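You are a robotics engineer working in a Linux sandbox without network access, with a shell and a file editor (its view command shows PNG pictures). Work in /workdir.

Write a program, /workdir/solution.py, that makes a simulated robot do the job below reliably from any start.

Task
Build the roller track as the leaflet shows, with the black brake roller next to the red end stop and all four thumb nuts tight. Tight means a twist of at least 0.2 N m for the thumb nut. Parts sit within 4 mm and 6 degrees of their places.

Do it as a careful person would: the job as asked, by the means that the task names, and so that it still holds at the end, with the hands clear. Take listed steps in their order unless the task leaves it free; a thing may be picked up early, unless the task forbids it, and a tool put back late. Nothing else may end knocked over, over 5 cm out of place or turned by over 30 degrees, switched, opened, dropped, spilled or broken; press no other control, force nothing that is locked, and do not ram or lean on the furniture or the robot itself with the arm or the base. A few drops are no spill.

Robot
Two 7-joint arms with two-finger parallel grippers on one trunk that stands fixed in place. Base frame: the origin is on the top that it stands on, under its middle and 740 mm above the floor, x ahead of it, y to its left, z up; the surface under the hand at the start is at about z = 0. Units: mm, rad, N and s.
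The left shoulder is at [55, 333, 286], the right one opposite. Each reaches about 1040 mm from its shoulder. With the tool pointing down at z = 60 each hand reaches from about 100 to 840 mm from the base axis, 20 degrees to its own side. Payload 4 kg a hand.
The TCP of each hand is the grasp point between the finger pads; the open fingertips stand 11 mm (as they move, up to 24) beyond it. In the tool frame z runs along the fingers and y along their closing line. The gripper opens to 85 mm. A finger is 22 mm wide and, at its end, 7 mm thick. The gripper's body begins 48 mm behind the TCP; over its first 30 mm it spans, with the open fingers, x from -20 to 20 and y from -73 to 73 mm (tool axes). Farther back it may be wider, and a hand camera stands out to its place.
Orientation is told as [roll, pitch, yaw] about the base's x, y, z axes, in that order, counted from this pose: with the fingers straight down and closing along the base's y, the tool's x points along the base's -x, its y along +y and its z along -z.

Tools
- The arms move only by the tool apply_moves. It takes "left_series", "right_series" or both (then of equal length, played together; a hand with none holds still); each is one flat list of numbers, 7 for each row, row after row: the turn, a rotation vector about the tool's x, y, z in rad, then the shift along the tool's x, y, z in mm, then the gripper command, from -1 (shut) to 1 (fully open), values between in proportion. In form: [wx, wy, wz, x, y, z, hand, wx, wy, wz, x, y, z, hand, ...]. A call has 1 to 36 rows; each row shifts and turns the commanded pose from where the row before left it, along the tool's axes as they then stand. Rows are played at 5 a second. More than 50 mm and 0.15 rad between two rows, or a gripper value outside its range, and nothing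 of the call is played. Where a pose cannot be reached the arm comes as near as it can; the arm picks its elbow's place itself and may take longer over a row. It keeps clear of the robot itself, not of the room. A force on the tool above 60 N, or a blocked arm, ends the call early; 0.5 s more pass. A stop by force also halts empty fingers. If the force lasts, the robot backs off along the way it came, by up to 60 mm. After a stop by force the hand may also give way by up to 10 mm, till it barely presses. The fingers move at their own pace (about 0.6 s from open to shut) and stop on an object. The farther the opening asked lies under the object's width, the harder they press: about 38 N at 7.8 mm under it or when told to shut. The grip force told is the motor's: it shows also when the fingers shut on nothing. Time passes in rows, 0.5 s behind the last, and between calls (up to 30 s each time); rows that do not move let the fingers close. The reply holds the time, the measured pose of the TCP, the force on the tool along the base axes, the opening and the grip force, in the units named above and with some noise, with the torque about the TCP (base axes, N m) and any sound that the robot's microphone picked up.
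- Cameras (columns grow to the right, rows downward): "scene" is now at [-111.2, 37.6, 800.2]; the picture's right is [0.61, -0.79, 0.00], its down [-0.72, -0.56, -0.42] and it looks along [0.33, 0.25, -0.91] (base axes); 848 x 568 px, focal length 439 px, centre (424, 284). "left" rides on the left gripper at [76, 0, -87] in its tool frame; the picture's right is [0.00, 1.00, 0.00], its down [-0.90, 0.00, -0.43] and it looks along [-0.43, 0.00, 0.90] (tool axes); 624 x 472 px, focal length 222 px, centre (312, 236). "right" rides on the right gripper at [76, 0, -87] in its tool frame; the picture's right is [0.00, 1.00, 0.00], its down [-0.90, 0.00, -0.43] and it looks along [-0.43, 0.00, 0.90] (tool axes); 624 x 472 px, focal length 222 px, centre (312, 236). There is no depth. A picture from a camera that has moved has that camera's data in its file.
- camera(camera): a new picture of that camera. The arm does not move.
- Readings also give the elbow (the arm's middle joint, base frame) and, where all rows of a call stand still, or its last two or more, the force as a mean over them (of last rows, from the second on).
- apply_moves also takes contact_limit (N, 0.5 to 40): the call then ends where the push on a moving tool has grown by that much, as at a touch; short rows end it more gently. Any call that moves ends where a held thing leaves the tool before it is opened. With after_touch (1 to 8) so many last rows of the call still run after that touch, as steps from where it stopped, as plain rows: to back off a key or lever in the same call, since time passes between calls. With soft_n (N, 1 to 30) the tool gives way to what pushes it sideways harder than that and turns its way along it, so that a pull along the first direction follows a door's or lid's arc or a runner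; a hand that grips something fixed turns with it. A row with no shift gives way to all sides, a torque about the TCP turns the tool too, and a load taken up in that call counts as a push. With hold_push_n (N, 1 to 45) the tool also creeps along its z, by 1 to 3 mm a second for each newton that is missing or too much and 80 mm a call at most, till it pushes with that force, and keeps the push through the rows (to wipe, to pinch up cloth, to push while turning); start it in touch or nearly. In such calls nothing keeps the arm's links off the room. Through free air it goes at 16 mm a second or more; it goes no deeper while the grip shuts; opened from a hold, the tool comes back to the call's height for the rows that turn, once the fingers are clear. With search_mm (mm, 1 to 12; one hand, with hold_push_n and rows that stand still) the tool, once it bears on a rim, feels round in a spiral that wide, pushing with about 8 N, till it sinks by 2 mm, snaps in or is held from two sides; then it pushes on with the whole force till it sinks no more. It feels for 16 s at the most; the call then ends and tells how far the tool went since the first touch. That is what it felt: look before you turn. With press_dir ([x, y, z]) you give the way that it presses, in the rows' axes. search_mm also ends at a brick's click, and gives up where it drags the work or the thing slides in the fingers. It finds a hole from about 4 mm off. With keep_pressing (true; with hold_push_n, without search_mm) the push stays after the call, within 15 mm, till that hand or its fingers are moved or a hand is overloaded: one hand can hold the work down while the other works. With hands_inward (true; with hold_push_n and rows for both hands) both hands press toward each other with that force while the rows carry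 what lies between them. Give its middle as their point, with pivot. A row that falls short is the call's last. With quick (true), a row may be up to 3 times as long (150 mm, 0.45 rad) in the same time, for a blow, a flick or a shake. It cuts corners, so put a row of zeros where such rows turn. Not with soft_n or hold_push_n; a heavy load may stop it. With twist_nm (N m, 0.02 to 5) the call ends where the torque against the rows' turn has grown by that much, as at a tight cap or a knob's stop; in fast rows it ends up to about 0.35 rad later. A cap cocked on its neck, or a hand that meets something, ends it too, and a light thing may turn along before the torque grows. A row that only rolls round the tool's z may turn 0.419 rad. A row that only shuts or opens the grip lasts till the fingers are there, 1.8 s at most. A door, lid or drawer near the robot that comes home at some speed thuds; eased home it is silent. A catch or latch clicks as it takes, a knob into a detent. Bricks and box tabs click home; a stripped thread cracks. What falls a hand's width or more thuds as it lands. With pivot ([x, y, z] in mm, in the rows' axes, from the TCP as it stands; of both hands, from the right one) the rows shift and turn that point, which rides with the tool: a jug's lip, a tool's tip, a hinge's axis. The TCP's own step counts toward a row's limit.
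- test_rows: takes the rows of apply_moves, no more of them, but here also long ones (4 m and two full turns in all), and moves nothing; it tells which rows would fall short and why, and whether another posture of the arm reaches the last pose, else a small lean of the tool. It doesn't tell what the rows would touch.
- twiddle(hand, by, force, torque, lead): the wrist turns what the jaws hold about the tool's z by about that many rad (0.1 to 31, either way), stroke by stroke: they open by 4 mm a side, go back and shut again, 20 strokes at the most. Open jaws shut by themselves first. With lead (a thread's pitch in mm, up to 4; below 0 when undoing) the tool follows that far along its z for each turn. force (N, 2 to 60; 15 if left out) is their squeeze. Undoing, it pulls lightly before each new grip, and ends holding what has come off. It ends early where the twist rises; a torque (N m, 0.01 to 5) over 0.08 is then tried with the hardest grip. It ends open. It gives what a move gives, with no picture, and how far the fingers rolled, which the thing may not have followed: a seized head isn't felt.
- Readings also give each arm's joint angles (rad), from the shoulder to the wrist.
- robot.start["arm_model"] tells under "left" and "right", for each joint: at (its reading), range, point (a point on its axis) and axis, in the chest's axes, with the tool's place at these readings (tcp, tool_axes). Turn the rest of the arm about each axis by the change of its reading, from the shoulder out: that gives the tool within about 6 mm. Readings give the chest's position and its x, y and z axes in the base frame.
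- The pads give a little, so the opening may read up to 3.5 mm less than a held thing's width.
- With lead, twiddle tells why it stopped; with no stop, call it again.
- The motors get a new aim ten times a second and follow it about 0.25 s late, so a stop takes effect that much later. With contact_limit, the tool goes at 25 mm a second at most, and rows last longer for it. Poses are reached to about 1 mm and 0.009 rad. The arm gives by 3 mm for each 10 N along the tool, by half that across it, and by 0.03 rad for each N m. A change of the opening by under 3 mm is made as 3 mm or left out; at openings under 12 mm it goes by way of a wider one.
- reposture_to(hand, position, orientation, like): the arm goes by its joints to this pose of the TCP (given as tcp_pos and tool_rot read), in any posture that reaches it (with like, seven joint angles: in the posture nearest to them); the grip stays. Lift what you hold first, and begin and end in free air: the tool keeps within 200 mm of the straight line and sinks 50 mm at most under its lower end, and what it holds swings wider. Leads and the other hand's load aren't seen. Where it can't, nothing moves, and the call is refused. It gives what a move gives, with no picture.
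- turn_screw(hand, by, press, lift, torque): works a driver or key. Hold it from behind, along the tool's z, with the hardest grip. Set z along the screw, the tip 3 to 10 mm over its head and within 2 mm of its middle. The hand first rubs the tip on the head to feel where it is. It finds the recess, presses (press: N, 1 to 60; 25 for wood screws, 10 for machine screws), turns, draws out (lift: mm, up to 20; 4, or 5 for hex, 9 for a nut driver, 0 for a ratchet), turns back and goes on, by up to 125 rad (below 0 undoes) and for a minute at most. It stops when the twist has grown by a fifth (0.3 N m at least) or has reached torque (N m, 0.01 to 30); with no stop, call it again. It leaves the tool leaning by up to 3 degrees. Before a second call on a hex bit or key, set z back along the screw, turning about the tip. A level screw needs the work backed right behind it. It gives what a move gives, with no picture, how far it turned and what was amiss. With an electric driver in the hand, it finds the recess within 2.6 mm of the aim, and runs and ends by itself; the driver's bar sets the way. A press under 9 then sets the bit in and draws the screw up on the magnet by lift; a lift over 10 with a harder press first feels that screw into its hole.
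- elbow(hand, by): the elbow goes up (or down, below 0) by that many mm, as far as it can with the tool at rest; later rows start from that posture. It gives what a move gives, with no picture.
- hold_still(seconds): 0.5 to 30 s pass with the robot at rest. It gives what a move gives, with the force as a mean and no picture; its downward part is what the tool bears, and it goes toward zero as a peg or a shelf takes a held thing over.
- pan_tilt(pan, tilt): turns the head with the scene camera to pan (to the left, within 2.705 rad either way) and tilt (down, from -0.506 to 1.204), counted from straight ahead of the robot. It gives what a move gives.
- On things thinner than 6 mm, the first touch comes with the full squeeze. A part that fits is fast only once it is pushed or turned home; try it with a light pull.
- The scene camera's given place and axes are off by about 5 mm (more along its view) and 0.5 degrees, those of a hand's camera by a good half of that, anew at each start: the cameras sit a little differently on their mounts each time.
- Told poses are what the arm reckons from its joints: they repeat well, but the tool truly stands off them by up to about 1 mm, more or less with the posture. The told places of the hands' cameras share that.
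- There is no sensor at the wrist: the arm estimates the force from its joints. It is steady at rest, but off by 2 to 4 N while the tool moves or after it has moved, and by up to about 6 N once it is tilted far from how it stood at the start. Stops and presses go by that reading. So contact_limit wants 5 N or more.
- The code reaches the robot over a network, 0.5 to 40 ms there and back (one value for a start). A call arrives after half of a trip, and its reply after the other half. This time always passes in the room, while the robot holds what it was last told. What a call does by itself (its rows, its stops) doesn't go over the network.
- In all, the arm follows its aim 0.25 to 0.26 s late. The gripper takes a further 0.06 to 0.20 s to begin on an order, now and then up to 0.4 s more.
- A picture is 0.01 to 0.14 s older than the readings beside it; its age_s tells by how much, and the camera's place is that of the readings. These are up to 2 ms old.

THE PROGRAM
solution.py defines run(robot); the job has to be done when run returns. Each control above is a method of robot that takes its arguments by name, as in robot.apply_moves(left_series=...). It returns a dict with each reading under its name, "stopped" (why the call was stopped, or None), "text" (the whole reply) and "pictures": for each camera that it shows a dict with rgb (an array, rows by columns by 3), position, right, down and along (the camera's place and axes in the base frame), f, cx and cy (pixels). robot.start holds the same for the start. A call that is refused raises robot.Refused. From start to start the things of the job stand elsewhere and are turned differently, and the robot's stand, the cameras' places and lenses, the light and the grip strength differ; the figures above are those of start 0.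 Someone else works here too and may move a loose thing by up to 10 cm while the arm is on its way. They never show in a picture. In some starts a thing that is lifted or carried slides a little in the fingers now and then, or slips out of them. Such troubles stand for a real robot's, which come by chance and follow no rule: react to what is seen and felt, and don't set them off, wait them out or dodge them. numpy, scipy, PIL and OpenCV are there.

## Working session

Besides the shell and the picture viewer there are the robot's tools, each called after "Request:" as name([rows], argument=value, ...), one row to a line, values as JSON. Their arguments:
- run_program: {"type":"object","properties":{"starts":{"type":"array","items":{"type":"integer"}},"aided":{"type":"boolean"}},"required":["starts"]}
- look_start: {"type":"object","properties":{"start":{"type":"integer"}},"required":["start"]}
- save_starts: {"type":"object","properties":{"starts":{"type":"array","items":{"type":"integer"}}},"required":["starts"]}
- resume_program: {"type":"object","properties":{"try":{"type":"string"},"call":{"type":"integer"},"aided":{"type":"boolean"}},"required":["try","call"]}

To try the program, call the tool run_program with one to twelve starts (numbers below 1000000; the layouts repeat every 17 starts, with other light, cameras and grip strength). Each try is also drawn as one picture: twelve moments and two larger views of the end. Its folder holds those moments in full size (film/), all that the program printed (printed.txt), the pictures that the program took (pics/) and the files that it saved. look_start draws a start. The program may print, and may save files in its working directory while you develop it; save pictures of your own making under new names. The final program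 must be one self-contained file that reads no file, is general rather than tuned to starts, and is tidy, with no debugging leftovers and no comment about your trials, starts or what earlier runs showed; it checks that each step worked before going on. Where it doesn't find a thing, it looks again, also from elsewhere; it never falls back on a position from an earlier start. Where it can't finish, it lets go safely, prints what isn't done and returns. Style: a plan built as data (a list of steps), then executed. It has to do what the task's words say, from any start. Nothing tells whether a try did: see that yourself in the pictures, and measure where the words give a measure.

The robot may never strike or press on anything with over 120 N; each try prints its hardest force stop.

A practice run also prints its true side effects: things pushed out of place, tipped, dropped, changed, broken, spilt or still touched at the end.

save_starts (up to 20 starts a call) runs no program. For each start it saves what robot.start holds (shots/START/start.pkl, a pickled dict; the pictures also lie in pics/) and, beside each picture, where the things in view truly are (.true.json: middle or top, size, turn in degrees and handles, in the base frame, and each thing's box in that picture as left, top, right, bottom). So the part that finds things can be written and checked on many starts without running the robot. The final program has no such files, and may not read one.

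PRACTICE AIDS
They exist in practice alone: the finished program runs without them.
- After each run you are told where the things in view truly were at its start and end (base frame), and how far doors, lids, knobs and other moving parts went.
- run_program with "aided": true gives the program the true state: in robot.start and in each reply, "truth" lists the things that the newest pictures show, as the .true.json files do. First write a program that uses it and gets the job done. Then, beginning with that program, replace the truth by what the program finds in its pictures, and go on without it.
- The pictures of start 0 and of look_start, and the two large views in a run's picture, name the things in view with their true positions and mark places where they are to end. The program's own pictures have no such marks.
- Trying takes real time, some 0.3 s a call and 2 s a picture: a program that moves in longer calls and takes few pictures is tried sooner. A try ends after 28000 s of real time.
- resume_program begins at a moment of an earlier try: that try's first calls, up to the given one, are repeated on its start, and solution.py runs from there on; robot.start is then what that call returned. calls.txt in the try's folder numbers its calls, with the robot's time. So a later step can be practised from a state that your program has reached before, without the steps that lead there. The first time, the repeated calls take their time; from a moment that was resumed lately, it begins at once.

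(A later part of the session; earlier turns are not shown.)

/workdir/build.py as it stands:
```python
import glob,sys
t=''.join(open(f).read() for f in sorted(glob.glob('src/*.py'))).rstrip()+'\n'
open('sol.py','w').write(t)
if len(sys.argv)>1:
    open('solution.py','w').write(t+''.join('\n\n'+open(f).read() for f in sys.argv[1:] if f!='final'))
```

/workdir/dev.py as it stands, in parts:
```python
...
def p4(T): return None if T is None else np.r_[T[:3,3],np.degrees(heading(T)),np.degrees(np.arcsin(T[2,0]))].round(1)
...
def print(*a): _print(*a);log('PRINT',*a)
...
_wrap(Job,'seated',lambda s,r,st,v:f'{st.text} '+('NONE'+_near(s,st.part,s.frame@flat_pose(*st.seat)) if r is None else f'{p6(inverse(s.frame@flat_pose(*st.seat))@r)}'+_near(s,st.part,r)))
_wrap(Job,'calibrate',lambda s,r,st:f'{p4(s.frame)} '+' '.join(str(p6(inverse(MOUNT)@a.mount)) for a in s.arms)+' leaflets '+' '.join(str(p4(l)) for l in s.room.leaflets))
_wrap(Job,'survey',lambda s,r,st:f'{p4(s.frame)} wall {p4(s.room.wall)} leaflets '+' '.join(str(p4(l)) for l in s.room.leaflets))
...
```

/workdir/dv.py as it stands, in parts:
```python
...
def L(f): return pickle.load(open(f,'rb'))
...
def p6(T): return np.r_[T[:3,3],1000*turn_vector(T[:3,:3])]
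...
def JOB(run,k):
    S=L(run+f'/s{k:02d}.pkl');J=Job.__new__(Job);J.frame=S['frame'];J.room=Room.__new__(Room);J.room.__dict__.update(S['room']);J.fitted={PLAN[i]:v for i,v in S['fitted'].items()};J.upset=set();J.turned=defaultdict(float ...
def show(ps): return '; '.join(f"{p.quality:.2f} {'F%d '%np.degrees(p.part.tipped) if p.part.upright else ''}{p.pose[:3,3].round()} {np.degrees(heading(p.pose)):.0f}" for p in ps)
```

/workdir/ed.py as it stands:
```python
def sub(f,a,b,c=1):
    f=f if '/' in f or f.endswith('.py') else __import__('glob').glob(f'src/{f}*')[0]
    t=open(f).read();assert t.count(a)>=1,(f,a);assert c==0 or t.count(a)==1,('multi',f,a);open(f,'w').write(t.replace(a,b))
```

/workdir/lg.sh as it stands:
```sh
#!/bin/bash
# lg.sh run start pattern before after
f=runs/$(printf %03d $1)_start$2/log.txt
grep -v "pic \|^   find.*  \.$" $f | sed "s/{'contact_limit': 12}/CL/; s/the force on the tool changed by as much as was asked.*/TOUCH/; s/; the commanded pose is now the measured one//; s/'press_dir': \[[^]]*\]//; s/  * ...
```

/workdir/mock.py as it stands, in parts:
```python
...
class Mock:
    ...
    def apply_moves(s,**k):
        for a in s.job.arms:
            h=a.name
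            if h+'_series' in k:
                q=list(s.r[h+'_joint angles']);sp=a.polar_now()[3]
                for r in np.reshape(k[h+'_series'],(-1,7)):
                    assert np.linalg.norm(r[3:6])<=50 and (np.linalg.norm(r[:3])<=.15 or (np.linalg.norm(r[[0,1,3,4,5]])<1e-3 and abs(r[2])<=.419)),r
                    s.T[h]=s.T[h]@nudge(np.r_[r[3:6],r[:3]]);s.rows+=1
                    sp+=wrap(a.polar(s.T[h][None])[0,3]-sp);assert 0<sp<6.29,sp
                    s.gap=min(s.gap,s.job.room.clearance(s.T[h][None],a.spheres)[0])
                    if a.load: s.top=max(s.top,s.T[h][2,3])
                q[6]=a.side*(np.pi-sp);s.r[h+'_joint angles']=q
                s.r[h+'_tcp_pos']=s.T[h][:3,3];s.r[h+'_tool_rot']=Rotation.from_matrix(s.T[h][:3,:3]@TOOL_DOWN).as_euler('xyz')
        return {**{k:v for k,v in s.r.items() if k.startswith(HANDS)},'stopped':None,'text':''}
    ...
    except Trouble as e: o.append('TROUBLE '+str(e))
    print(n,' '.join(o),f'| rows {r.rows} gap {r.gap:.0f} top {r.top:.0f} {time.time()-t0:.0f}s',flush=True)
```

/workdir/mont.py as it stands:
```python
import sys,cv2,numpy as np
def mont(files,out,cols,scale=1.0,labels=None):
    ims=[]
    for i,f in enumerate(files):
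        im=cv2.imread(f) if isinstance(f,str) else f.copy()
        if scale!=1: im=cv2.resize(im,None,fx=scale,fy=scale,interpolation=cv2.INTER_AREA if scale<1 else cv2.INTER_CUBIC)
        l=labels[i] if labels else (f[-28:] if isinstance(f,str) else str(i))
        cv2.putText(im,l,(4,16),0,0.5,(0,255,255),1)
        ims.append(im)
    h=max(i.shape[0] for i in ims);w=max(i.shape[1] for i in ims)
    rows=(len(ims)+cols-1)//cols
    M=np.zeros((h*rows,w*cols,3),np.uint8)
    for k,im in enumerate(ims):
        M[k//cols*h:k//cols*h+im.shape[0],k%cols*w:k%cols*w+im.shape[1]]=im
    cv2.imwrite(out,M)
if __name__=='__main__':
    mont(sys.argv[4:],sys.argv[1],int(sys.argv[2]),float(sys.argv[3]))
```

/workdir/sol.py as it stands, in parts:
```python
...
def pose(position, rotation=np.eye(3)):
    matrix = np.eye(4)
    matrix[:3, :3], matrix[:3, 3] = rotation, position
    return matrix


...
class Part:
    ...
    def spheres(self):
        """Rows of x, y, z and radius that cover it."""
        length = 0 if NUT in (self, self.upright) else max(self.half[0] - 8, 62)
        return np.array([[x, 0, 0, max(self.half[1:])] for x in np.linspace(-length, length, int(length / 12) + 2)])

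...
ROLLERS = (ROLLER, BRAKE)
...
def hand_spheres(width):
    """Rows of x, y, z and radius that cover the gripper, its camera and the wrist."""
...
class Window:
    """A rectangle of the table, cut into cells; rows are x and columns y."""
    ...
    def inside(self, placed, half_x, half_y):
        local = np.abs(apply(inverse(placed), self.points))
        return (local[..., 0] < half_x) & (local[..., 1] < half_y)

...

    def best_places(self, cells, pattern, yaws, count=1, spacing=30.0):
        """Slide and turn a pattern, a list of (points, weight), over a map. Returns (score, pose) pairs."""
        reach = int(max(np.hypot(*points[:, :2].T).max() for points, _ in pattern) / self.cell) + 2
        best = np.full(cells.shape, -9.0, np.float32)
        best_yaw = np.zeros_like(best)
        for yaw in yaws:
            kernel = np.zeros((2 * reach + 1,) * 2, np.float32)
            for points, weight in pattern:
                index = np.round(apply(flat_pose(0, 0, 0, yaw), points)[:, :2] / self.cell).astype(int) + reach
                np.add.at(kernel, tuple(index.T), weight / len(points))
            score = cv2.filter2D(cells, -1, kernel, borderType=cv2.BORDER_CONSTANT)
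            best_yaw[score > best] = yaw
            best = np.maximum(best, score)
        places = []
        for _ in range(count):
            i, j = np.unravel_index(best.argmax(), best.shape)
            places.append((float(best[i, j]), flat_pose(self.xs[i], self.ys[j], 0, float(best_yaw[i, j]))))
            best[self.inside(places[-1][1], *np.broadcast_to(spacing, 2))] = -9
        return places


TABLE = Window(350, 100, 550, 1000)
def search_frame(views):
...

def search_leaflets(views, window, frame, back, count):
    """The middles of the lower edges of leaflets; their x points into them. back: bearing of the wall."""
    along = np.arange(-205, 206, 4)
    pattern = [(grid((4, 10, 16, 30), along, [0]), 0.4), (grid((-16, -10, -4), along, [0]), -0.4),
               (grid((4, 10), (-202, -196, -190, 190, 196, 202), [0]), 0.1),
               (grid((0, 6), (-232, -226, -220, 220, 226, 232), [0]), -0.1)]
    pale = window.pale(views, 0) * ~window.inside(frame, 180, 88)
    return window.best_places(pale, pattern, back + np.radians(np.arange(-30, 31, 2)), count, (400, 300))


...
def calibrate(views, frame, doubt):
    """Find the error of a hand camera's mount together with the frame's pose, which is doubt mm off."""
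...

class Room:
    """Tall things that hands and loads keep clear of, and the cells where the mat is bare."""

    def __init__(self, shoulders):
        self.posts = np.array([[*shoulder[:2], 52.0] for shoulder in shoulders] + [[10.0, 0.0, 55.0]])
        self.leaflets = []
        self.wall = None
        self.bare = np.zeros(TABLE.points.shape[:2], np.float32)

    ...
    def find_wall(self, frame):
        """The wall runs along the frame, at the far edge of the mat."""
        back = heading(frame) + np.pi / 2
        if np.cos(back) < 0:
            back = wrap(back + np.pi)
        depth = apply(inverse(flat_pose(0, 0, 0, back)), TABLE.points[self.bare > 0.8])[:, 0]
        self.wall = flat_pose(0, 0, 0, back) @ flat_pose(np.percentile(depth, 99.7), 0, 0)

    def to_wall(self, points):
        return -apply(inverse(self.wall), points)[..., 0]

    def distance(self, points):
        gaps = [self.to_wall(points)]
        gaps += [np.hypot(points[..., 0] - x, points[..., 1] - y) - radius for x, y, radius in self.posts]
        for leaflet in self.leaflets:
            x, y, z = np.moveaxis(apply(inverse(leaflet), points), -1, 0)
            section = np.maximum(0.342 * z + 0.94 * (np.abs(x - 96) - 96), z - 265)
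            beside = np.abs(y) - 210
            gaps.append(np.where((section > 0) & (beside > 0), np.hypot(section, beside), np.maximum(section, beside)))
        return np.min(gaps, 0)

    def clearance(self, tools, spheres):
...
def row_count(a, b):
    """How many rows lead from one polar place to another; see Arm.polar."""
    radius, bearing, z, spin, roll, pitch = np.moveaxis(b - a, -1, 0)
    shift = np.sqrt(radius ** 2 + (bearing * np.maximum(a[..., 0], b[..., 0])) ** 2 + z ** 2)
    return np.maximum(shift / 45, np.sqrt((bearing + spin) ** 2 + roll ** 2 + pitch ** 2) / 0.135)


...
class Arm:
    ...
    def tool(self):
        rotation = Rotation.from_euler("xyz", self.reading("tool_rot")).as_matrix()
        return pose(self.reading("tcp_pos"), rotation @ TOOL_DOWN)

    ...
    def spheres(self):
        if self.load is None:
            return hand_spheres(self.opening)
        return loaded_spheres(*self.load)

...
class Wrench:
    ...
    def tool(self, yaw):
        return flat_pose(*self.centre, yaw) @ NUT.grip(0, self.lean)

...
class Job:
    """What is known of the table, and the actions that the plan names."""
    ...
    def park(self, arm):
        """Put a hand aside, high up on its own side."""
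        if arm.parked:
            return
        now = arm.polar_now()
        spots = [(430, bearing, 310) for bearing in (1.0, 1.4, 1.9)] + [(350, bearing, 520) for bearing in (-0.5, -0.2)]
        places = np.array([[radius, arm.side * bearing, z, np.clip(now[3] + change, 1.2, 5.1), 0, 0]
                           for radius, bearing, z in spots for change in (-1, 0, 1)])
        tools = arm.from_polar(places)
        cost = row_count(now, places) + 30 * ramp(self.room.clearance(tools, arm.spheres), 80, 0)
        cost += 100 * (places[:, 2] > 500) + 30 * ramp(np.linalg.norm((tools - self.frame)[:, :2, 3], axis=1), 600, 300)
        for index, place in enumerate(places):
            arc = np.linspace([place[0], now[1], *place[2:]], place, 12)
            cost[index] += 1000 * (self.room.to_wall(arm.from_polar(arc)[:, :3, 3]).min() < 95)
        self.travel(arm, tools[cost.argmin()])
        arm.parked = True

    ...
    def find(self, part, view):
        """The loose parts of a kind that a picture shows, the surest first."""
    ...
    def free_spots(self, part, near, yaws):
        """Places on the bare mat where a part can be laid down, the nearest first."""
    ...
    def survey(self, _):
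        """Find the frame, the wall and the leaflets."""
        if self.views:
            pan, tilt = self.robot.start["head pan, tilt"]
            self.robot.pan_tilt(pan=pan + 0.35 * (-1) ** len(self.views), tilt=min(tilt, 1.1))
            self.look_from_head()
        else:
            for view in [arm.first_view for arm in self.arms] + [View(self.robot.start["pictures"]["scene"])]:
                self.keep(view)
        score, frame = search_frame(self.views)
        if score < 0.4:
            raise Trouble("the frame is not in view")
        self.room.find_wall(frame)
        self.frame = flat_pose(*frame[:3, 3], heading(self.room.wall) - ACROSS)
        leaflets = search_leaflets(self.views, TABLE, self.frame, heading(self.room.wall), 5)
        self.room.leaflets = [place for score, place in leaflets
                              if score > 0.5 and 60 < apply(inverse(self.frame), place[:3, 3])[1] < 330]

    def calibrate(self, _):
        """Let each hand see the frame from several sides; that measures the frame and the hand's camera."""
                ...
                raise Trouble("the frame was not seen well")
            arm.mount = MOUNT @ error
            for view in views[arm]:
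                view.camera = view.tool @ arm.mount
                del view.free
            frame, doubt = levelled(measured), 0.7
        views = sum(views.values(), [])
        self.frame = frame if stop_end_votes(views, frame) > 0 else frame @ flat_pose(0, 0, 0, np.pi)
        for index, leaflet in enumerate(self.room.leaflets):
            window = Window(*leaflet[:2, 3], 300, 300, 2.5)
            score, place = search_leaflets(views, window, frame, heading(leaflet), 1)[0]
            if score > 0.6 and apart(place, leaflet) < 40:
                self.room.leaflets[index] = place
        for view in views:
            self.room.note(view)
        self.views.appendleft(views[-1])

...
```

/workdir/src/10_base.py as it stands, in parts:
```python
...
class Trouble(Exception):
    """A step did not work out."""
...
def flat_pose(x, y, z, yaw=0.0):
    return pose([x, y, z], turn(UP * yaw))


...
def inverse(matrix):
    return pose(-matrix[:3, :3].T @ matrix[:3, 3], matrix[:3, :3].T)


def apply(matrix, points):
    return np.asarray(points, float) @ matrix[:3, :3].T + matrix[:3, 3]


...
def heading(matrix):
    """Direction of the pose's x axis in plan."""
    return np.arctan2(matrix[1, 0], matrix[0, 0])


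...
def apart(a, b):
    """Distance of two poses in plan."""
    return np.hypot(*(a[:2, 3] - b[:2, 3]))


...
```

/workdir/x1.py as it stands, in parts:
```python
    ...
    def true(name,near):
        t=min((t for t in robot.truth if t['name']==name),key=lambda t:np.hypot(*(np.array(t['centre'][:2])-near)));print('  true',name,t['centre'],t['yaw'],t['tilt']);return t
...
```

```bash
cd /workdir && cat > t11.py <<'E'
from dv import *
import sys
class R:
    def __init__(s,n): s.start=L(f'shots/{n}/start.pkl')
FR={}
for run in sorted(glob.glob('runs/0[123][0-9]_*')):
    if os.path.exists(run+'/s03.pkl'): FR[int(run.split('start')[1])%17]=L(run+'/s03.pkl')['frame']
LF={}
for f in glob.glob('shots/*/pics/*.true.json'):
    n=int(f.split('/')[1])%17
    t=json.load(open(f));t=t['things'] if isinstance(t,dict) else t
    for x in t:
        if x['name']=='leaflet' and n in FR and abs(apply(inverse(FR[n]),x['centre'])[0])<300: LF[n]=x
for n in sorted(range(102,162),key=lambda n:n%17):
    J=Job(R(n));J.survey(None);F=FR[n%17]
    score,_=search_frame(J.views)
    ls=search_leaflets(J.views,TABLE,J.frame,heading(J.room.wall),5)
    x=LF.get(n%17);T=x and flat_pose(*x['centre'][:2],0,np.radians(x['yaw']+90))@flat_pose(-96,0,0)
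    e=p6(inverse(F)@J.frame)
    print(n,n%17,f'frame {score:.2f} err {e[0]:.0f} {e[1]:.0f} {e[5]:.0f} wall {J.room.to_wall(F[:3,3]):.0f} |',' | '.join(f'{s:.2f} '+('%.0f %.0f'%tuple(apply(inverse(J.frame),p[:3,3])[:2]))+(' err %.0f %.0f %.0f'%tuple(p6(inverse(T)@p)[[0,1,5]]) if x and apart(T,p)<200 else '') for s,p in ls if s>.35), '' , J.arms[0].tool[:3,3],J.arms[1].tool[:3,3],flush=True)
E
python3 t11.py
```

```text
102 0 frame 0.85 err -7 -1 -1 wall 423 | 0.91 -16 220 err 1 2 0 | 0.69 896 220 | 0.59 524 428 | 0.51 740 -288 | 0.46 -504 428  [209.  781.5 270.2] [373.4  42.8 288.8]
119 0 frame 0.68 err 1 -1 -1 wall 431 | 0.74 -20 220 err 1 -2 35 | 0.55 424 432 | 0.46 -128 -228 | 0.46 880 -240 | 0.43 248 -504  [ 62.1 676.9 334.2] [450.9  90.5 290.5]
136 0 frame 0.86 err 1 3 -1 wall 431 | 0.81 -24 216 err 1 2 0 | 0.55 504 428 | 0.53 888 212 | 0.51 -512 428 | 0.47 -152 -232  [ 61.8 676.6 366.4] [373.9  41.  299.3]
153 0 frame 0.85 err 1 -1 -1 wall 423 | 0.95 -24 220 err 1 2 0 | 0.63 888 220 | 0.54 412 428 | 0.52 -512 424 | 0.45 -512 -504  [205.  781.  274.3] [375.5  20.5 302.5]
103 1 frame 0.83 err 6 -10 -3 wall 414 | 0.92 -52 184 err -5 -7 17 | 0.60 380 -244 | 0.60 504 428 | 0.53 -448 424 | 0.42 132 -496  [459.4 -17.8 370.7] [ 476.2 -538.3  264.1]
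120 1 frame 0.90 err -2 -2 -3 wall 422 | 0.86 -48 180 err -2 -2 17 | 0.68 532 420 | 0.53 408 -224 | 0.45 -596 -436 | 0.45 128 -504  [459.7 -17.6 370.7] [ 450.6 -396.7  370. ]
137 1 frame 0.88 err -2 2 -3 wall 430 | 0.79 -52 180 err 1 2 17 | 0.61 268 -272 | 0.44 -408 428 | 0.40 584 -132 | 0.40 -628 -288  [543.7  13.6 312.1] [ 407.7 -359.6  305.8]
154 1 frame 0.84 err 2 2 -3 wall 430 | 0.82 -56 180 err 1 2 17 | 0.64 372 -216 | 0.54 424 424 | 0.51 -492 424 | 0.47 -552 -448  [458.9  24.2 370.5] [ 446.5 -476.5  286.3]
104 2 frame 0.88 err -1 7 -1 wall 435 | 0.76 -100 176 err 7 -5 0 | 0.63 512 432 | 0.58 644 -280 | 0.56 -248 -236 | 0.43 116 -512  [417.  564.8 353. ] [373.   53.  263.2]
121 2 frame 0.71 err -1 -5 -1 wall 423 | 0.75 -112 180 err 0 8 0 | 0.61 512 424 | 0.58 652 -288 | 0.54 -244 -252 | 0.44 96 -500  [421.7 590.5 301.7] [370.5  66.9 240.8]
138 2 frame 0.89 err 3 -1 -1 wall 423 | 0.91 -112 176 err 0 4 0 | 0.62 500 432 | 0.56 772 -244 | 0.56 -140 -264 | 0.45 -576 -504  [426.4 534.6 359.8] [374.6  31.8 291.9]
155 2 frame 0.93 err -5 -1 -1 wall 423 | 0.94 -104 176 err 0 4 0 | 0.68 524 428 | 0.51 -124 -272 | 0.45 776 -240 | 0.45 -604 -504  [438.6 611.2 306.2] [374.9  31.4 278.4]
105 3 frame 0.81 err 2 -5 -0 wall 419 | 0.94 28 192 err -4 -5 17 | 0.60 -416 420 | 0.55 -448 -244 | 0.52 416 -284 | 0.48 708 -168  [448.8 306.7 320.8] [374.4 -35.1 299.1]
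122 3 frame 0.90 err -6 3 -0 wall 435 | 0.85 32 192 err 3 -0 17 | 0.72 556 432 | 0.57 -344 -272 | 0.56 584 -256 | 0.47 -372 420  [465.2 420.3 269.1] [374.1 -35.4 357.3]
139 3 frame 0.85 err -2 -5 -0 wall 423 | 0.87 32 192 err -4 -5 17 | 0.65 -372 424 | 0.60 -444 -252 | 0.51 528 420 | 0.51 404 -296  [419.6 345.3 319.6] [375.4 -30.1 324.1]
156 3 frame 0.80 err 2 -1 -0 wall 423 | 0.91 32 192 err 0 -9 17 | 0.67 484 -268 | 0.67 -400 424 | 0.52 -444 -240 | 0.45 -188 -504  [479.  336.3 347.2] [453.2 -77.1 370.8]
106 4 frame 0.82 err 1 -5 1 wall 423 | 0.86 -72 160 | 0.76 892 228 | 0.53 348 420 | 0.45 48 -280 | 0.45 -460 -500  [167.5 661.9 355.6] [375.   21.7 329.6]
123 4 frame 0.81 err 1 -1 1 wall 419 | 0.91 -68 156 | 0.79 888 220 | 0.60 440 424 | 0.45 108 -504 | 0.45 -460 -504  [207.9 781.9 281.6] [375.7  24.2 302.1]
140 4 frame 0.82 err 5 -1 1 wall 423 | 0.90 -72 160 | 0.70 900 220 | 0.57 376 428 | 0.46 -52 -252 | 0.45 -464 -504  [168.9 662.4 333.2] [373.   49.5 240.4]
157 4 frame 0.80 err 1 -1 -34 wall 443 | 0.83 -74 158 | 0.54 353 437 | 0.54 883 259 | 0.45 209 -497 | 0.45 -442 -520  [207.9 781.7 281.7] [372.3  53.4 289.3]
107 5 frame 0.70 err 5 1 -2 wall 425 | 0.84 -48 152 err 3 -1 0 | 0.58 492 428 | 0.51 916 -200 | 0.50 900 220 | 0.45 -464 -456  [435.3 532.3 358.4] [451.4  84.5 298.9]
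124 5 frame 0.73 err 5 1 -2 wall 425 | 0.84 -52 152 err 3 2 0 | 0.68 888 220 | 0.66 496 424 | 0.45 244 -456 | 0.45 -464 -456  [409.1 475.6 367.1] [371.9  58.  324.8]
141 5 frame 0.70 err 9 1 -2 wall 425 | 0.85 -56 148 err -1 3 0 | 0.65 476 428 | 0.52 884 220 | 0.48 916 -200 | 0.45 -468 -456  [414.9 539.5 302.2] [452.5  84.5 310.1]
158 5 frame 0.72 err 1 9 -2 wall 433 | 0.82 876 212 | 0.71 380 420 | 0.69 -52 152 err 11 6 0 | 0.45 40 -464 | 0.45 -460 -464  [ 62.1 676.1 343.9] [375.8   2.4 344.6]
108 6 frame 0.74 err 10 3 -1 wall 431 | 0.73 -120 208 err 3 4 0 | 0.59 420 424 | 0.56 868 216 | 0.54 -48 -228 | 0.45 244 -508  [441.2 538.7 280. ] [374.8  36.7 325.4]
125 6 frame 0.76 err 2 -1 -1 wall 419 | 0.85 -112 208 err -1 4 0 | 0.85 884 224 | 0.69 464 428 | 0.50 -56 -228 | 0.43 960 -236  [463.2 605.9 299.9] [369.8  70.  361.3]
142 6 frame 0.70 err 10 -1 -1 wall 427 | 0.83 880 220 | 0.79 -120 212 err 3 4 0 | 0.62 376 428 | 0.57 52 -268 | 0.45 -420 -504  [471.2 485.8 282.2] [373.   51.2 343.2]
159 6 frame 0.53 err 10 -5 -1 wall 415 | 0.80 876 224 | 0.71 -120 212 err -1 4 0 | 0.60 432 420 | 0.51 68 -268 | 0.45 -420 -500  [497.5 569.9 274.4] [375.7  13.4 274.3]
109 7 frame 0.92 err -5 -1 -0 wall 427 | 0.84 -20 168 err 2 0 17 | 0.65 -344 -228 | 0.63 540 436 | 0.56 684 -248 | 0.44 -36 -504  [397.3 484.9 346.3] [371.2  62.1 240.8]
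126 7 frame 0.85 err -5 -5 -0 wall 415 | 0.84 -16 168 err -3 -3 17 | 0.64 512 416 | 0.63 -348 -224 | 0.55 680 -256 | 0.45 -24 -500  [403.9 479.7 298.8] [374.1  37.5 362.3]
143 7 frame 0.91 err -1 3 -0 wall 427 | 0.91 -16 168 err 4 -8 17 | 0.67 524 424 | 0.64 -348 -212 | 0.56 548 -284 | 0.43 -0 -508  [411.4 471.7 354.5] [370.9  64.2 272. ]
160 7 frame 0.87 err -1 -1 -0 wall 423 | 0.92 -20 164 err -3 -3 17 | 0.71 528 416 | 0.54 -352 -232 | 0.48 672 -256 | 0.45 -12 -504  [451.2 577.3 301.2] [372.3  55.4 280.6]
110 8 frame 0.87 err 3 -1 0 wall 427 | 0.82 -36 172 err -2 -4 17 | 0.66 -240 -224 | 0.58 648 -272 | 0.54 520 432 | 0.42 876 216  [450.6 551.5 347.3] [371.9  56.8 349.2]
127 8 frame 0.78 err -1 3 0 wall 447 | 0.74 -252 -228 | 0.70 -40 168 err -2 4 17 | 0.58 652 -272 | 0.44 508 456 | 0.43 116 -508  [427.6 526.4 368.2] [374.4  33.4 263.4]
144 8 frame 0.84 err -5 -5 -35 wall 423 | 0.90 -42 171 err -6 4 17 | 0.68 -240 -237 | 0.54 457 428 | 0.46 876 251 | 0.44 141 -495  [410.7 548.4 272.7] [375.6  21.8 326.9]
161 8 frame 0.90 err -1 -1 0 wall 423 | 0.87 -40 176 err 2 4 17 | 0.66 -252 -236 | 0.57 776 -260 | 0.54 524 428 | 0.49 892 216  [373.8 507.7 343.2] [374.8  23.9 278.9]
111 9 frame 0.91 err -1 3 2 wall 427 | 0.83 12 148 err 3 4 -17 | 0.59 532 428 | 0.59 408 -284 | 0.50 -284 -292 | 0.50 -424 420  [472.1 412.2 354.5] [376.1  -2.8 272.9]
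128 9 frame 0.91 err -1 -1 2 wall 423 | 0.88 16 152 err 2 0 -17 | 0.71 500 424 | 0.66 -348 -268 | 0.59 420 -292 | 0.51 -368 424  [521.4 460.5 278.3] [375.5 -26.3 321.3]
145 9 frame 0.83 err -1 -5 2 wall 423 | 0.85 12 152 err -1 5 -17 | 0.66 -372 -252 | 0.59 504 416 | 0.58 416 -292 | 0.48 732 -176  [499.3 436.4 329.8] [375.6 -18.2 369.6]
112 10 frame 0.88 err -1 3 4 wall 443 | 0.79 -28 156 err -0 0 17 | 0.66 -360 -272 | 0.59 500 444 | 0.55 584 -252 | 0.43 -424 424  [500.  432.5 291.1] [376.2 -13.1 311.8]
129 10 frame 0.69 err -1 -1 4 wall 419 | 0.75 -36 156 err -4 8 -17 | 0.59 -440 -252 | 0.58 532 416 | 0.53 576 -252 | 0.45 -168 -504  [416.8 349.  329.7] [375.6  -7.3 314.1]
146 10 frame 0.83 err 3 -1 4 wall 423 | 0.89 -36 160 err -0 4 -17 | 0.65 520 420 | 0.64 -356 -264 | 0.53 580 -248 | 0.51 -408 424  [451.9 411.1 320.6] [373.8 -46.8 310. ]
113 11 frame 0.90 err -2 3 0 wall 423 | 0.97 -128 188 err 0 2 0 | 0.76 524 424 | 0.54 436 -288 | 0.52 -464 -228 | 0.45 -160 -508  [488.6 393.  346.4] [376.   -4.3 269. ]
130 11 frame 0.90 err -6 -1 0 wall 427 | 0.94 -120 192 err -0 -2 0 | 0.68 480 432 | 0.66 -344 -268 | 0.55 584 -252 | 0.38 328 -504  [424.8 461.1 272.7] [375.6  -8.4 319.6]
147 11 frame 0.88 err -2 -1 0 wall 435 | 0.82 -128 188 err -4 2 0 | 0.57 -316 -268 | 0.56 452 -280 | 0.55 432 416  [358.2 288.2 367.8] [375.6  10.9 341.2]
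114 12 frame 0.63 err 9 3 -4 wall 427 | 0.91 884 216 | 0.73 -80 184 err 1 1 17 | 0.66 408 424 | 0.54 116 -264 | 0.45 -368 -508  [482.1 503.8 301.4] [376.1  22.8 296.1]
131 12 frame 0.68 err 1 3 -4 wall 431 | 0.76 888 224 | 0.66 -76 188 err 5 5 17 | 0.61 104 -260 | 0.56 484 432 | 0.45 340 -508  [431.5 452.7 357.6] [373.6  47.4 276.5]
148 12 frame 0.69 err 9 -1 -4 wall 423 | 0.90 884 216 | 0.75 -80 188 err 1 1 -17 | 0.63 432 424 | 0.51 -28 -212 | 0.45 288 -504  [435.9 613.7 270.5] [371.9  55.9 312.7]
115 13 frame 0.88 err -7 -7 -1 wall 421 | 0.92 -32 212 err -3 1 17 | 0.74 504 428 | 0.65 532 -188 | 0.52 -328 -244 | 0.38 -700 -448  [479.6 371.7 287.9] [ 439.5 -133.8  303.6]
132 13 frame 0.86 err -11 -3 -1 wall 425 | 0.90 -32 212 err 1 5 -17 | 0.62 576 -172 | 0.54 532 424 | 0.54 -496 -204 | 0.45 308 -452  [434.5 326.7 320.3] [373.5 -45.3 320.8]
149 13 frame 0.86 err -3 -3 -1 wall 417 | 0.91 -28 212 err 1 -7 17 | 0.70 580 -164 | 0.70 512 424 | 0.54 -488 -200 | 0.45 292 -452  [407.4 213.9 300. ] [448.7 -99.6 298.5]
116 14 frame 0.92 err -4 -0 -16 wall 418 | 0.95 -7 218 err 1 0 -17 | 0.48 -418 420  [370.  -68.3 370.4] [ 394.  -483.4  310.6]
133 14 frame 0.88 err 5 2 -16 wall 421 | 0.78 -15 215 err 1 0 -17 | 0.38 -394 58  [454.8 -66.9 370.6] [ 489.1 -571.7  265.6]
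150 14 frame 0.86 err 2 -0 19 wall 427 | 0.92 -5 218 err 1 0 -17 | 0.47 -338 436 | 0.39 697 -122 | 0.37 -141 -303  [454.  -70.3 370.5] [ 456.9 -510.7  276. ]
117 15 frame 0.93 err 2 -1 18 wall 424 | 0.87 -10 218 err -0 -7 17 | 0.41 -420 434  [452.4 -81.3 367. ] [ 459.2 -629.   296.5]
134 15 frame 0.93 err -0 2 18 wall 423 | 0.95 -10 218 err 3 -4 17 | 0.49 -431 429 | 0.43 708 -111 | 0.35 -460 -232  [536.6 -85.6 284. ] [ 484.3 -522.5  332.2]
151 15 frame 0.83 err 5 7 -17 wall 426 | 0.67 -26 215 err 5 -1 -52 | 0.51 -440 419 | 0.39 709 -89 | 0.36 -133 -299  [535.5 -91.1 273.1] [ 446.2 -605.8  270.1]
118 16 frame 0.87 err 11 -1 -0 wall 419 | 0.88 8 208 err -3 -1 -17 | 0.62 520 424 | 0.57 472 -244 | 0.53 -560 -220 | 0.48 -444 424  [365.8  87.4 351.8] [ 496.3 -220.8  300. ]
135 16 frame 0.88 err -1 3 -0 wall 435 | 0.81 12 212 err 5 7 -17 | 0.59 -576 -240 | 0.53 472 -248 | 0.44 180 -488 | 0.43 -428 432  [363.5  96.8 359.4] [ 481.1 -253.   305. ]
152 16 frame 0.85 err 7 -1 -0 wall 419 | 0.91 4 212 err 1 7 -17 | 0.60 460 -240 | 0.60 504 424 | 0.52 -552 -244 | 0.49 -460 420  [437.7 141.  321.2] [ 425.3 -175.2  300.9]
```

```bash
cd /workdir && cp -r src src_037 && python3 - <<'E'
from ed import sub
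sub('45','''        self.leaflets = []
        self.wall = None
''','''        self.wall = self.leaflet = None    # the x of each points away from the robot
''')
sub('45','''        self.wall = flat_pose(0, 0, 0, back) @ flat_pose(np.percentile(depth, 99.7), 0, 0)
''','''        wall = flat_pose(0, 0, 0, back) @ flat_pose(np.percentile(depth, 99.7), 0, 0)
        self.wall = wall @ flat_pose(0, apply(inverse(wall), frame[:3, 3])[1], 0)
''')
sub('45','''        gaps = [self.to_wall(points)]
        gaps += [np.hypot(points[..., 0] - x, points[..., 1] - y) - radius for x, y, radius in self.posts]
        for leaflet in self.leaflets:
            x, y, z = np.moveaxis(apply(inverse(leaflet), points), -1, 0)
            section = np.maximum(0.342 * z + 0.94 * (np.abs(x - 96) - 96), z - 265)
            beside = np.abs(y) - 210
            gaps.append(np.where((section > 0) & (beside > 0), np.hypot(section, beside), np.maximum(section, beside)))
        return np.min(gaps, 0)
''','''        """To the nearest tall thing. Beside this workplace, the strip along the wall is taken to be full of leaflets."""
        gaps = [np.hypot(points[..., 0] - x, points[..., 1] - y) - radius for x, y, radius in self.posts]
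        x, y, z = np.moveaxis(apply(inverse(self.wall), points), -1, 0)
        gaps += [-x, outside(-x - 315, 650 - np.abs(y), z - LEAFLET_TOP)]
        x, y, z = np.moveaxis(apply(inverse(self.leaflet), points), -1, 0)
        section = np.maximum(0.342 * z + 0.94 * (np.abs(x - 96) - 96), z - LEAFLET_TOP)
        return np.min(gaps + [outside(section, np.abs(y) - 210)], 0)
''')
sub('45','''class Room:''','''LEAFLET_TOP = 265.0


def outside(*gaps):
    """Distance from a block, given the gaps to its faces; below zero within it."""
    return np.linalg.norm(np.maximum(gaps, 0), axis=0) + np.minimum(np.max(gaps, 0), 0)


class Room:''')
sub('60','''        leaflets = search_leaflets(self.views, TABLE, self.frame, heading(self.room.wall), 5)
        self.room.leaflets = [place for score, place in leaflets
                              if score > 0.5 and 60 < apply(inverse(self.frame), place[:3, 3])[1] < 330]
''','''        behind = TABLE.inside(self.frame @ flat_pose(0, 195, 0), 400, 135)
        score, self.room.leaflet = search_leaflet(self.views, TABLE, behind, self.frame, heading(self.room.wall))
        if score < 0.45:
            raise Trouble("the leaflet is not in view")
''')
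sub('60','"""Find the frame, the wall and the leaflets."""','"""Find the frame, the wall and the leaflet."""')
sub('60','''        for index, leaflet in enumerate(self.room.leaflets):
            window = Window(*leaflet[:2, 3], 300, 300, 2.5)
            score, place = search_leaflets(views, window, frame, heading(leaflet), 1)[0]
            if score > 0.6 and apart(place, leaflet) < 40:
                self.room.leaflets[index] = place
''','''        leaflet = self.room.leaflet
        window = Window(*leaflet[:2, 3], 300, 300, 2.5)
        score, place = search_leaflet(views, window, window.inside(leaflet, 40, 40), frame, heading(leaflet))
        self.room.leaflet = place if score > 0.6 else leaflet
''')
sub('30','''def search_leaflets(views, window, frame, back, count):
    """The middles of the lower edges of leaflets; their x points into them. back: bearing of the wall."""''','''def search_leaflet(views, window, allowed, frame, back):
    """The score and the pose of the middle of the leaflet's lower edge. back: bearing of the wall."""''')
sub('30','''np.radians(np.arange(-30, 31, 2)), count, (400, 300))''','''np.radians(np.arange(-30, 31, 2)), allowed=allowed)[0]''')
sub('30','''count=1, spacing=30.0):''','''count=1, spacing=30.0, allowed=True):''')
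sub('30','''        places = []
        for _ in range(count):''','''        best, places = np.where(allowed, best, -9), []
        for _ in range(count):''')
sub('60','(430, bearing, 310)','(430, bearing, 330)')
sub('dev.py',"""' leaflets '+' '.join(str(p4(l)) for l in s.room.leaflets)""","""' leaflet '+str(p4(s.room.leaflet))""")
sub('dev.py',"""leaflets '+' '.join(str(p4(l)) for l in s.room.leaflets)""","""leaflet '+str(p4(s.room.leaflet))""")
sub('dv.py',"J.room.__dict__.update(S['room']);","J.room.__dict__.update(S['room']);J.room.leaflet=S['room'].get('leaflet') if 'leaflet' in S['room'] else S['room']['leaflets'][0];")
E
grep -n "leaflets" src/*.py; python3 build.py dev.py; python3 mock.py $(seq 102 118)
```

```text
src/45_room.py:41:        """To the nearest tall thing. Beside this workplace, the strip along the wall is taken to be full of leaflets."""Traceback (most recent call last):
  File "/workdir/mock.py", line 34, in <module>
    things={p:[flat_pose(*x['centre'],np.radians(x['yaw'])+(np.pi/2 if p in(ROLLER,BRAKE,STOP) else 0)) for x in LAY[n]['things'] if x['name']==p.name] for p in (ROLLER,BRAKE,STOP,RAIL,NUT)}
                                                                                                                 ~~~^^^
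KeyError: 102
```

```bash
cd /workdir && sed -i 's/LAY\[n\]/LAY[n%17]/' mock.py && python3 - <<'E'
from ed import sub
sub('mock.py',"s.rows+=1\n","s.rows+=1;s.high=max(getattr(s,'high',0),s.T[h][2,3])\n")
sub('mock.py',"top {r.top:.0f}","top {r.top:.0f} high {r.high:.0f}")
E
python3 mock.py $(seq 102 135) | sed 's/ tr.* gu/ /'
```

```text
102 calr87/93/89/96 call100/100/96/96 L-0.4 thL [l4.8] thL [l4.8] thL-0.2 [r2.2] thR-0.4 [r2.2] | rows 710 gap 26 top 141 high 330 2s
103 calr98/100/100/100 call98/97/100/96 R thR [r4.8] thR-0.2 [r4.8] thR-0.4 [r1.5-0.4] th missing [r2.2] | rows 671 gap 24 top 141 high 369 2s
104 calr98/96/98/96 call96/96/98/100 L-0.2 thL-0.2 [l3.0-0.4] thL [l4.8] thL+0.2 [l2.2] thR(2.7) [r2.2] | rows 715 gap 7 top 139 high 351 2s
105 calr100/100/100/96 call100/99/100/96 R-0.2 thR [r4.8] thR-0.2 [r4.8] thL-0.4(2.5) [l2.2] thL-0.4(2.8) [l2.3] | rows 728 gap 24 top 139 high 330 2s
106 calr86/87/86/96 call98/100/100/99 L-0.2 thL [l4.8] thL [l4.8] thL-0.4 [r2.2] thR-0.2 [r2.2] | rows 708 gap 29 top 141 high 352 2s
107 calr88/91/89/96 call98/96/100/96 L-0.2(2.8) thL [l4.8] thL [l4.8] thL-0.4 [r1.3+0.4] thR-0.2 [r2.2] | rows 711 gap 13 top 141 high 356 2s
108 calr79/82/94/96 call100/96/100/96 L thL [l4.8] thL [l4.8] thR-0.2 [r2.2] thR-0.4 [r2.3] | rows 712 gap 29 top 141 high 330 2s
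109 calr100/99/100/96 call93/100/97/100 L thL-0.4 [l2.6-0.4] thL [l4.8] thL [l2.2] thL-0.4 [l2.2] | rows 636 gap 28 top 139 high 345 2s
110 calr98/96/98/96 call96/98/100/100 L-0.4 thL-0.2 [l2.8-0.4] thL [l4.8] thL [l2.2] thL+0.2 [l2.2] | rows 642 gap 16 top 139 high 346 2s
111 calr100/100/100/96 call96/100/97/100 L thL-0.2 [r4.8] thR [r2.6] thR-0.2 [r2.2] thL-0.4(2.3) [l2.3] | rows 771 gap 19 top 139 high 351 2s
112 calr100/100/100/96 call96/100/98/100 L thL-0.2 [r4.8] thR [r4.8] thR-0.4 [r2.2] thL-0.4(2.6) [l2.3] | rows 690 gap 19 top 139 high 330 2s
113 calr100/100/100/96 call96/100/97/100 L thL-0.2 [r4.8] thR-0.4(2.3) [r4.8] thL-0.4(2.3) [l2.2] thL+0.4 [l2.3] | rows 702 gap 29 top 139 high 345 2s
114 calr82/82/86/96 call96/100/100/97 L thL-0.2 [l4.8] thL-0.4 [l4.8] thL-0.4 [r2.3] thR+0.4 [l2.2] | rows 729 gap 30 top 174 high 330 2s
115 calr100/98/100/96 call95/100/100/100 R-0.2 thR-0.2 [r4.8] thL-0.4(2.7) [l4.8] thL-0.4 [l2.3] thL-0.4(2.1) [l2.2] | rows 778 gap 27 top 139 high 330 2s
116 calr98/96/100/96 call100/96/96/100 R-0.2 thR [r3.4] thR [r4.8] thR [r2.2] thR [r2.2] | rows 612 gap 21 top 139 high 520 2s
117 calr100/98/100/96 call100/98/96/100 R thR-0.2 [r4.8] thR [r4.8] thR [r2.2] thR [r2.3] | rows 688 gap 18 top 139 high 520 2s
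118 calr100/96/100/98 call100/96/100/95 R thR [r4.8] thR-0.4 [r4.8] thR-0.4 [l2.2] thL-0.4(2.3) [l2.3] | rows 772 gap 22 top 139 high 351 2s
119 calr93/93/94/96 call98/100/100/96 L-0.4 thL [l4.8] thL [l4.8] thL-0.2 [r2.2] thR-0.4 [r2.2] | rows 687 gap 26 top 141 high 333 2s
120 calr98/100/100/98 call100/96/100/96 R thR [r4.8] thR-0.2 [r4.8] thR-0.4 [l2.2] th missing [l2.2] | rows 712 gap 29 top 139 high 369 2s
121 calr99/96/98/96 call95/96/100/100 L-0.4 thL-0.2 [l2.8-0.4] thL [l4.8] thL+0.2 [l2.2] thR(2.7) [r2.2] | rows 716 gap 7 top 139 high 330 2s
122 calr100/100/100/96 call96/100/97/100 R-0.2 thR [r4.8] thR-0.2 [r4.8] thL-0.4(2.6) [l2.2] thL-0.4(2.8) [l2.3] | rows 735 gap 24 top 139 high 330 2s
123 calr87/88/86/96 call98/100/100/99 L-0.2 thL [l4.8] thL [l4.8] thL-0.4 [r2.2] thR-0.2 [r2.2] | rows 704 gap 30 top 141 high 330 2s
124 calr88/91/89/96 call98/96/100/96 L-0.2(2.6) thL [l4.8] thL [l4.8] thL-0.4 [r1.3+0.4] thR-0.2 [r2.2] | rows 712 gap 14 top 141 high 365 2s
125 calr79/82/95/96 call100/99/100/96 L thL [l4.8] thL [l4.8] thR-0.2 [r1.0+0.4] thR-0.4 [l2.2] | rows 758 gap 37 top 141 high 335 2s
126 calr100/98/100/96 call93/100/97/100 L thL-0.4 [l2.4-0.4] thL [l4.8] thL [l2.2] thL-0.4 [l2.2] | rows 638 gap 29 top 139 high 330 2s
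127 calr98/96/98/96 call96/96/98/100 L-0.4 thL-0.2 [l3.0-0.4] thL [l4.8] thL [l2.2] thL+0.2 [l2.2] | rows 635 gap 16 top 139 high 365 2s
128 calr100/100/100/96 call96/100/99/100 L thL-0.2 [r4.8] thR [r2.7] thR-0.2 [r2.2] thL-0.4(2.3) [l2.3] | rows 772 gap 21 top 139 high 330 2s
129 calr100/100/100/96 call100/99/100/96 L thL-0.2 [r4.8] thR [r4.8] thR-0.2 [r2.2] thL-0.4(2.6) [l2.3] | rows 691 gap 26 top 139 high 332 2s
130 calr100/100/100/96 call96/100/98/100 L thL-0.2 [r4.8] thR-0.4(2.3) [r4.8] thL-0.4(2.3) [l2.2] thL+0.4 [l2.3] | rows 705 gap 28 top 139 high 330 2s
131 calr82/82/86/96 call98/100/100/99 L thL-0.2 [l4.8] thL-0.4 [l4.8] thL-0.4 [l1.6-0.4] thR+0.4(2.4) [l2.2] | rows 722 gap 28 top 139 high 356 2s
132 calr100/97/100/96 call100/100/100/95 R-0.2 thR-0.2 [r4.8] thL-0.4(2.7) [l4.8] thL-0.4 [l2.3] thL-0.4(2.1) [l2.2] | rows 771 gap 27 top 139 high 330 2s
133 calr98/98/100/96 call100/96/98/100 R-0.2 thR-0.2 [r4.8] thR [r4.8] thR [r2.2] thR [r2.3] | rows 631 gap 21 top 139 high 520 2s
134 calr100/98/100/96 call100/98/96/100 R thR-0.2 [r3.5] thR [r4.8] thR [r2.2] thR [r2.3] | rows 682 gap 18 top 139 high 520 2s
135 calr100/95/100/95 call100/96/100/94 R thR [r4.8] thR-0.4 [r4.8] thR-0.4(2.0) [l2.3] thL-0.4(2.5) [l2.3] | rows 770 gap 24 top 139 high 358 2s
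```

```bash
cd /workdir && awk 'length>120{print FILENAME": "FNR": "length}' src/*.py; python3 -m pyflakes sol.py 2>&1 | head; python3 - <<'E'
import ast,re,collections
t=open('sol.py').read();tree=ast.parse(t)
names=[n.name for n in ast.walk(tree) if isinstance(n,(ast.FunctionDef,ast.ClassDef))]+[x.id for n in tree.body if isinstance(n,ast.Assign) for tg in n.targets for x in ast.walk(tg) if isinstance(x,ast.Name)]
print([n for n in names if len(re.findall(r'\b'+n+r'\b',t))<2])
E
grep -n "^.\{121,\}" sol.py
```

```text
src/45_room.py: 41: 121
src/50_arm.py: 268: 126
src/50_arm.py: 298: 122
src/60_job.py: 437: 123
src/60_job.py: 449: 124
src/60_job.py: 542: 124
src/60_job.py: 589: 124
python3.13: No module named pyflakes
[]
710:        """To the nearest tall thing. Beside this workplace, the strip along the wall is taken to be full of leaflets."""
1000:    return np.vstack([hand_spheres(part.held_width), np.column_stack([apply(hold, part.spheres[:, :3]), part.spheres[:, 3]])])
1030:        costs = row_count(nodes[:, None], nodes) + 1.5 + (nodes[:, None, 2] + nodes[:, 2] - ends[:, 2].sum()).clip(0) / 60
1485:        others = [apply(inverse(lying), piece.pose[:3, 3]) for kind in ROLLERS for piece in self.find(kind, self.views[0])]
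1497:        hold = inverse(move.grip) @ flat_pose(*apply(inverse(arm.tool @ inverse(move.grip)), move.lying[:3, 3]) * [1, 0, 1])
1590:            spots = list(islice(self.free_spots(part, placed[:3, 3], heading(placed) + np.array([0, -0.8, 0.8, 1.6])), 400))
1637:            error, measured, share = max((calibrate(views[arm], frame @ flat_pose(shift, 0, 0), doubt) for shift in shifts),
```

```bash
cd /workdir && python3 - <<'E'
from ed import sub
sub('45','"""To the nearest tall thing. Beside this workplace, the strip along the wall is taken to be full of leaflets."""','"""To the nearest tall thing. Beside this workplace, the whole strip along the wall counts as tall."""')
sub('50','''    return np.vstack([hand_spheres(part.held_width), np.column_stack([apply(hold, part.spheres[:, :3]), part.spheres[:, 3]])])
''','''    load = np.column_stack([apply(hold, part.spheres[:, :3]), part.spheres[:, 3]])
    return np.vstack([hand_spheres(part.held_width), load])
''')
sub('50','''        costs = row_count(nodes[:, None], nodes) + 1.5 + (nodes[:, None, 2] + nodes[:, 2] - ends[:, 2].sum()).clip(0) / 60
''','''        extra_height = (nodes[:, None, 2] + nodes[:, 2] - ends[:, 2].sum()).clip(0)
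        costs = row_count(nodes[:, None], nodes) + 1.5 + extra_height / 60
''')
sub('60','''        others = [apply(inverse(lying), piece.pose[:3, 3]) for kind in ROLLERS for piece in self.find(kind, self.views[0])]
''','''        pieces = [piece for kind in ROLLERS for piece in self.find(kind, self.views[0])]
        others = [apply(inverse(lying), piece.pose[:3, 3]) for piece in pieces]
''')
sub('60','''        hold = inverse(move.grip) @ flat_pose(*apply(inverse(arm.tool @ inverse(move.grip)), move.lying[:3, 3]) * [1, 0, 1])
        arm.load = part, hold
''','''        along, _, up = apply(move.grip @ inverse(arm.tool), move.lying[:3, 3])
        arm.load = part, inverse(move.grip) @ flat_pose(along, 0, up)
''')
sub('60','''            spots = list(islice(self.free_spots(part, placed[:3, 3], heading(placed) + np.array([0, -0.8, 0.8, 1.6])), 400))
''','''            yaws = heading(placed) + np.array([0, -0.8, 0.8, 1.6])
            spots = list(islice(self.free_spots(part, placed[:3, 3], yaws), 400))
''')
sub('60','''            error, measured, share = max((calibrate(views[arm], frame @ flat_pose(shift, 0, 0), doubt) for shift in shifts),
                                         key=lambda result: result[2])
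''','''            results = [calibrate(views[arm], frame @ flat_pose(shift, 0, 0), doubt) for shift in shifts]
            error, measured, share = max(results, key=lambda result: result[2])
''')
E
python3 build.py dev.py; awk 'length>120' sol.py; W=200 ./lg.sh 37 53 "left the tool" 3 40 | cut -c1-200 | head -60
```

```text
 [314 l 4 t=570.4] CL [ 100.8 -148.9 29.6] w 36.3 0.0 F [ 0. -0.8 0.2] Tz 0.06 q [ 1.2 0.8 -0.4 0.1] 
 [315 l 1 t=571.5] [ 100.8 -149. 29.9] w 25.2 36.0 F [ 0.1 -1. 0.7] Tz 0.05 q [ 1.2 0.8 -0.4 0.1] 
 measure_load [ -0.6 0. 22.2 0. -199.7 0. ] change [-0.3 -0. 0.3] err [ 0.4 -0.5 -0. ]
 [317 l 15 t=574.0] [182.6 -72.8 111.6] w 0.0 26.9 F [-0.5 0.1 0.2] Tz -0.02 q [ 0.6 0.6 -0.7 0.7] stopped in row 8 (left hand): the held thing left the tool
PRINT fit thumb nut 3: stopped in row 8 (left hand): the held thing left the tool
 [318 l 1 t=575.1] [182.7 -72.8 111.5] w 34.0 0.1 F [-0.6 0.2 0.3] Tz -0.01 q [ 0.6 0.6 -0.7 0.7] 
 [319 l 2 t=576.0] [182.6 -72.6 146.6] w 34.0 0.0 F [-0.3 -0.8 1. ] Tz -0.1 q [ 0.6 0.5 -0.8 0.7] 
 find thumb nut 0.64 FALLEN90 [150.4 -95.1 13.3 62.5 -0. ] err [1.4 1.9 0.3] .
 choose FALLEN90 left 0.16 [150.4 -95.1 13.3 62.5 -0. ] lean 0.3 off 5 relay True
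 [322 l 26 t=582.5] [152.7 -90.4 109.3] w 39.9 0.0 F [-0.1 -2.1 0.2] Tz -0.02 q [ 1.2 0.5 0. -1.8] 
 [324 l 4 t=583.9] [ 250.2 -141.6 124.3] w 39.9 0.2 F [-0.9 -1.7 1.1] Tz 0.03 q [ 1.1 0.6 0.1 -1.8] 
 [326 l 4 t=585.2] [152.3 -90.2 109.6] w 39.9 0.1 F [-1.2 0.7 0.4] Tz 0.07 q [ 1.2 0.5 0. -1.8] 
 find thumb nut 0.80 FALLEN90 [150.2 -95.5 13.4 63.2 0. ] err [1.2 1.5 0.4] .
 choose FALLEN90 left -1.16 [150.2 -95.5 13.4 63.2 0. ] lean 0.3 off 5 relay True
 [328 l 2 t=587.0] [152.5 -90.5 65. ] w 39.9 0.0 F [-0.4 -1.1 1. ] Tz 0.04 q [ 1.1 0.6 -0.1 -1.7] 
 [329 l 7 t=589.0] CL [152.4 -90.2 30.4] w 39.9 0.1 F [-1. -0.2 1.5] Tz 0.12 q [ 1.1 0.7 -0.2 -1.6] 
 [330 l 1 t=590.1] [152.3 -90.2 30.4] w 24.8 35.8 F [-0.4 0.6 1.4] Tz 0.13 q [ 1.1 0.7 -0.2 -1.6] 
 measure_load [ 0.3 0.1 17.6 -469. 0. -3106.4] change [0.8 0. 0.3] err [2.1 2.4 0.5] -90.0
 [332 l 20 t=596.4] [ 169.4 -164.3 109.3] w 24.8 35.3 F [-1.6 2.5 3.1] Tz -0.53 q [ 1.8 0.9 -0.2 -2.6] 
 measure_load [ 0.6 0.1 17.2 -458. 0. -3108. ] change [0.4 0.3 7.1] err [-0.2 -0.4 3.8] -68.2
 [334 l 18 t=600.6] CL [ 168.9 -163.9 23.1] w 24.8 35.8 F [-1.2 5. 11. ] Tz -0.39 q [ 1.8 1.1 -0.2 -2.7] 
 [335 l 1 t=601.9] [ 168.7 -163.9 23. ] w 39.9 0.0 F [-0.3 1.8 2.3] Tz -0.4 q [ 1.8 1.1 -0.2 -2.7] 
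 [336 l 5 t=603.4] [ 169.3 -163.7 108.8] w 39.9 0.0 F [0.5 2.6 2.6] Tz -0.44 q [ 1.7 0.9 -0.2 -2.6] 
 find thumb nut 0.61 [ 178.3 -164.3 8. 0. 0. ] err [-0.7 -0.3 0. ] .
 choose left -1.03 [ 178.3 -164.3 8. -180. -0. ] lean -0.0 off 0 relay False
 [339 l 10 t=606.5] [ 177.6 -164. 109.1] w 35.9 0.1 F [0. 0.6 1.1] Tz -0.09 q [ 1. 0.8 -0.6 -1.8] 
 [341 l 4 t=607.9] [178.1 -54.1 124. ] w 35.9 0.0 F [-1.1 -0.5 1.2] Tz -0.11 q [ 0.8 0.6 -0.7 -1.8] 
 [343 l 4 t=609.2] [ 177.2 -164.7 108.8] w 35.9 0.0 F [ 0.5 -1. 0.2] Tz 0.0 q [ 1. 0.8 -0.6 -1.8] 
 find thumb nut 0.86 [ 178.7 -164.3 8.1 -0.1 0. ] err [-0.3 -0.3 0.1]; 0.52 [ 31.6 107.9 8. 0. -0. ] err [-0.4 0.9 -0. ] .
 choose left -1.90 [ 178.7 -164.3 8.1 179.9 -0. ] lean -0.0 off 0 relay False
 [345 l 2 t=611.0] [ 177.8 -164. 52.7] w 35.9 0.1 F [-0.6 0.5 1.8] Tz -0.08 q [ 1. 0.9 -0.6 -1.8] 
 [346 l 5 t=612.6] CL [ 177.7 -164. 27.4] w 35.9 0.2 F [ 0.2 -1.6 1.5] Tz -0.01 q [ 1. 0.9 -0.6 -1.8] 
 [347 l 1 t=613.5] [ 177.9 -164. 27.5] w 24.8 35.7 F [ 0. -1.8 1.4] Tz -0.02 q [ 1. 0.9 -0.6 -1.8] 
 measure_load [ 0.3 0.2 19.4 0.1 0.3 -0. ] change [0.4 0. 0.3] err [-0.8 -0.2 0.1]
 [349 l 14 t=616.9] [220.8 134.9 113.1] w 24.8 35.5 F [ 0.3 -0.2 1.5] Tz 0.0 q [ 0.1 0.4 -1.1 -0.8] 
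 measure_load [ 0.3 0.2 19.3 0.1 4.4 -0. ] change [0. 0. 4.] err [-0.1 -0.4 -0.2]
 seat_in [0. 0. 0. 0. 0. 0.]
 [351 l 1 t=617.8] [236.4 119.2 96.1] w 24.8 36.0 F [-0.9 -0.3 2.6] Tz 0.04 q [ 0.2 0.5 -1. -0.9] 
 [352 l 3 t=618.9] [237.9 119.3 96.6] w 24.8 36.0 F [-0.5 0.4 0.4] Tz -0.04 q [ 0.1 0.5 -1. -0.9] 
 [353 l 3 t=620.0] [236.9 118.8 96.3] w 24.8 35.7 F [0.8 0.4 1.5] Tz -0.05 q [ 0.2 0.5 -0.9 -0.9] 
 [354 l 4 t=621.3] CL [236.7 118.1 81.3] w 24.8 35.9 F [-0.4 -1.5 7.7] Tz -0.05 q [ 0.2 0.5 -0.9 -0.9] 
 [355 l 1 t=622.6] [236.6 118.1 81.2] w 35.9 0.1 F [-0.5 0.2 0.4] Tz -0.05 q [ 0.2 0.5 -0.9 -0.9] 
 [356 l 2 t=623.6] [236.4 119.2 114.6] w 35.9 0.1 F [-0.3 0. 1.9] Tz -0.01 q [ 0.1 0.5 -1. -0.8] 
 seated fit thumb nut 3 [ 0.9 -0.2 0.2 -0. 0. -0. ] err [-0.1 -0. 0.1]
```

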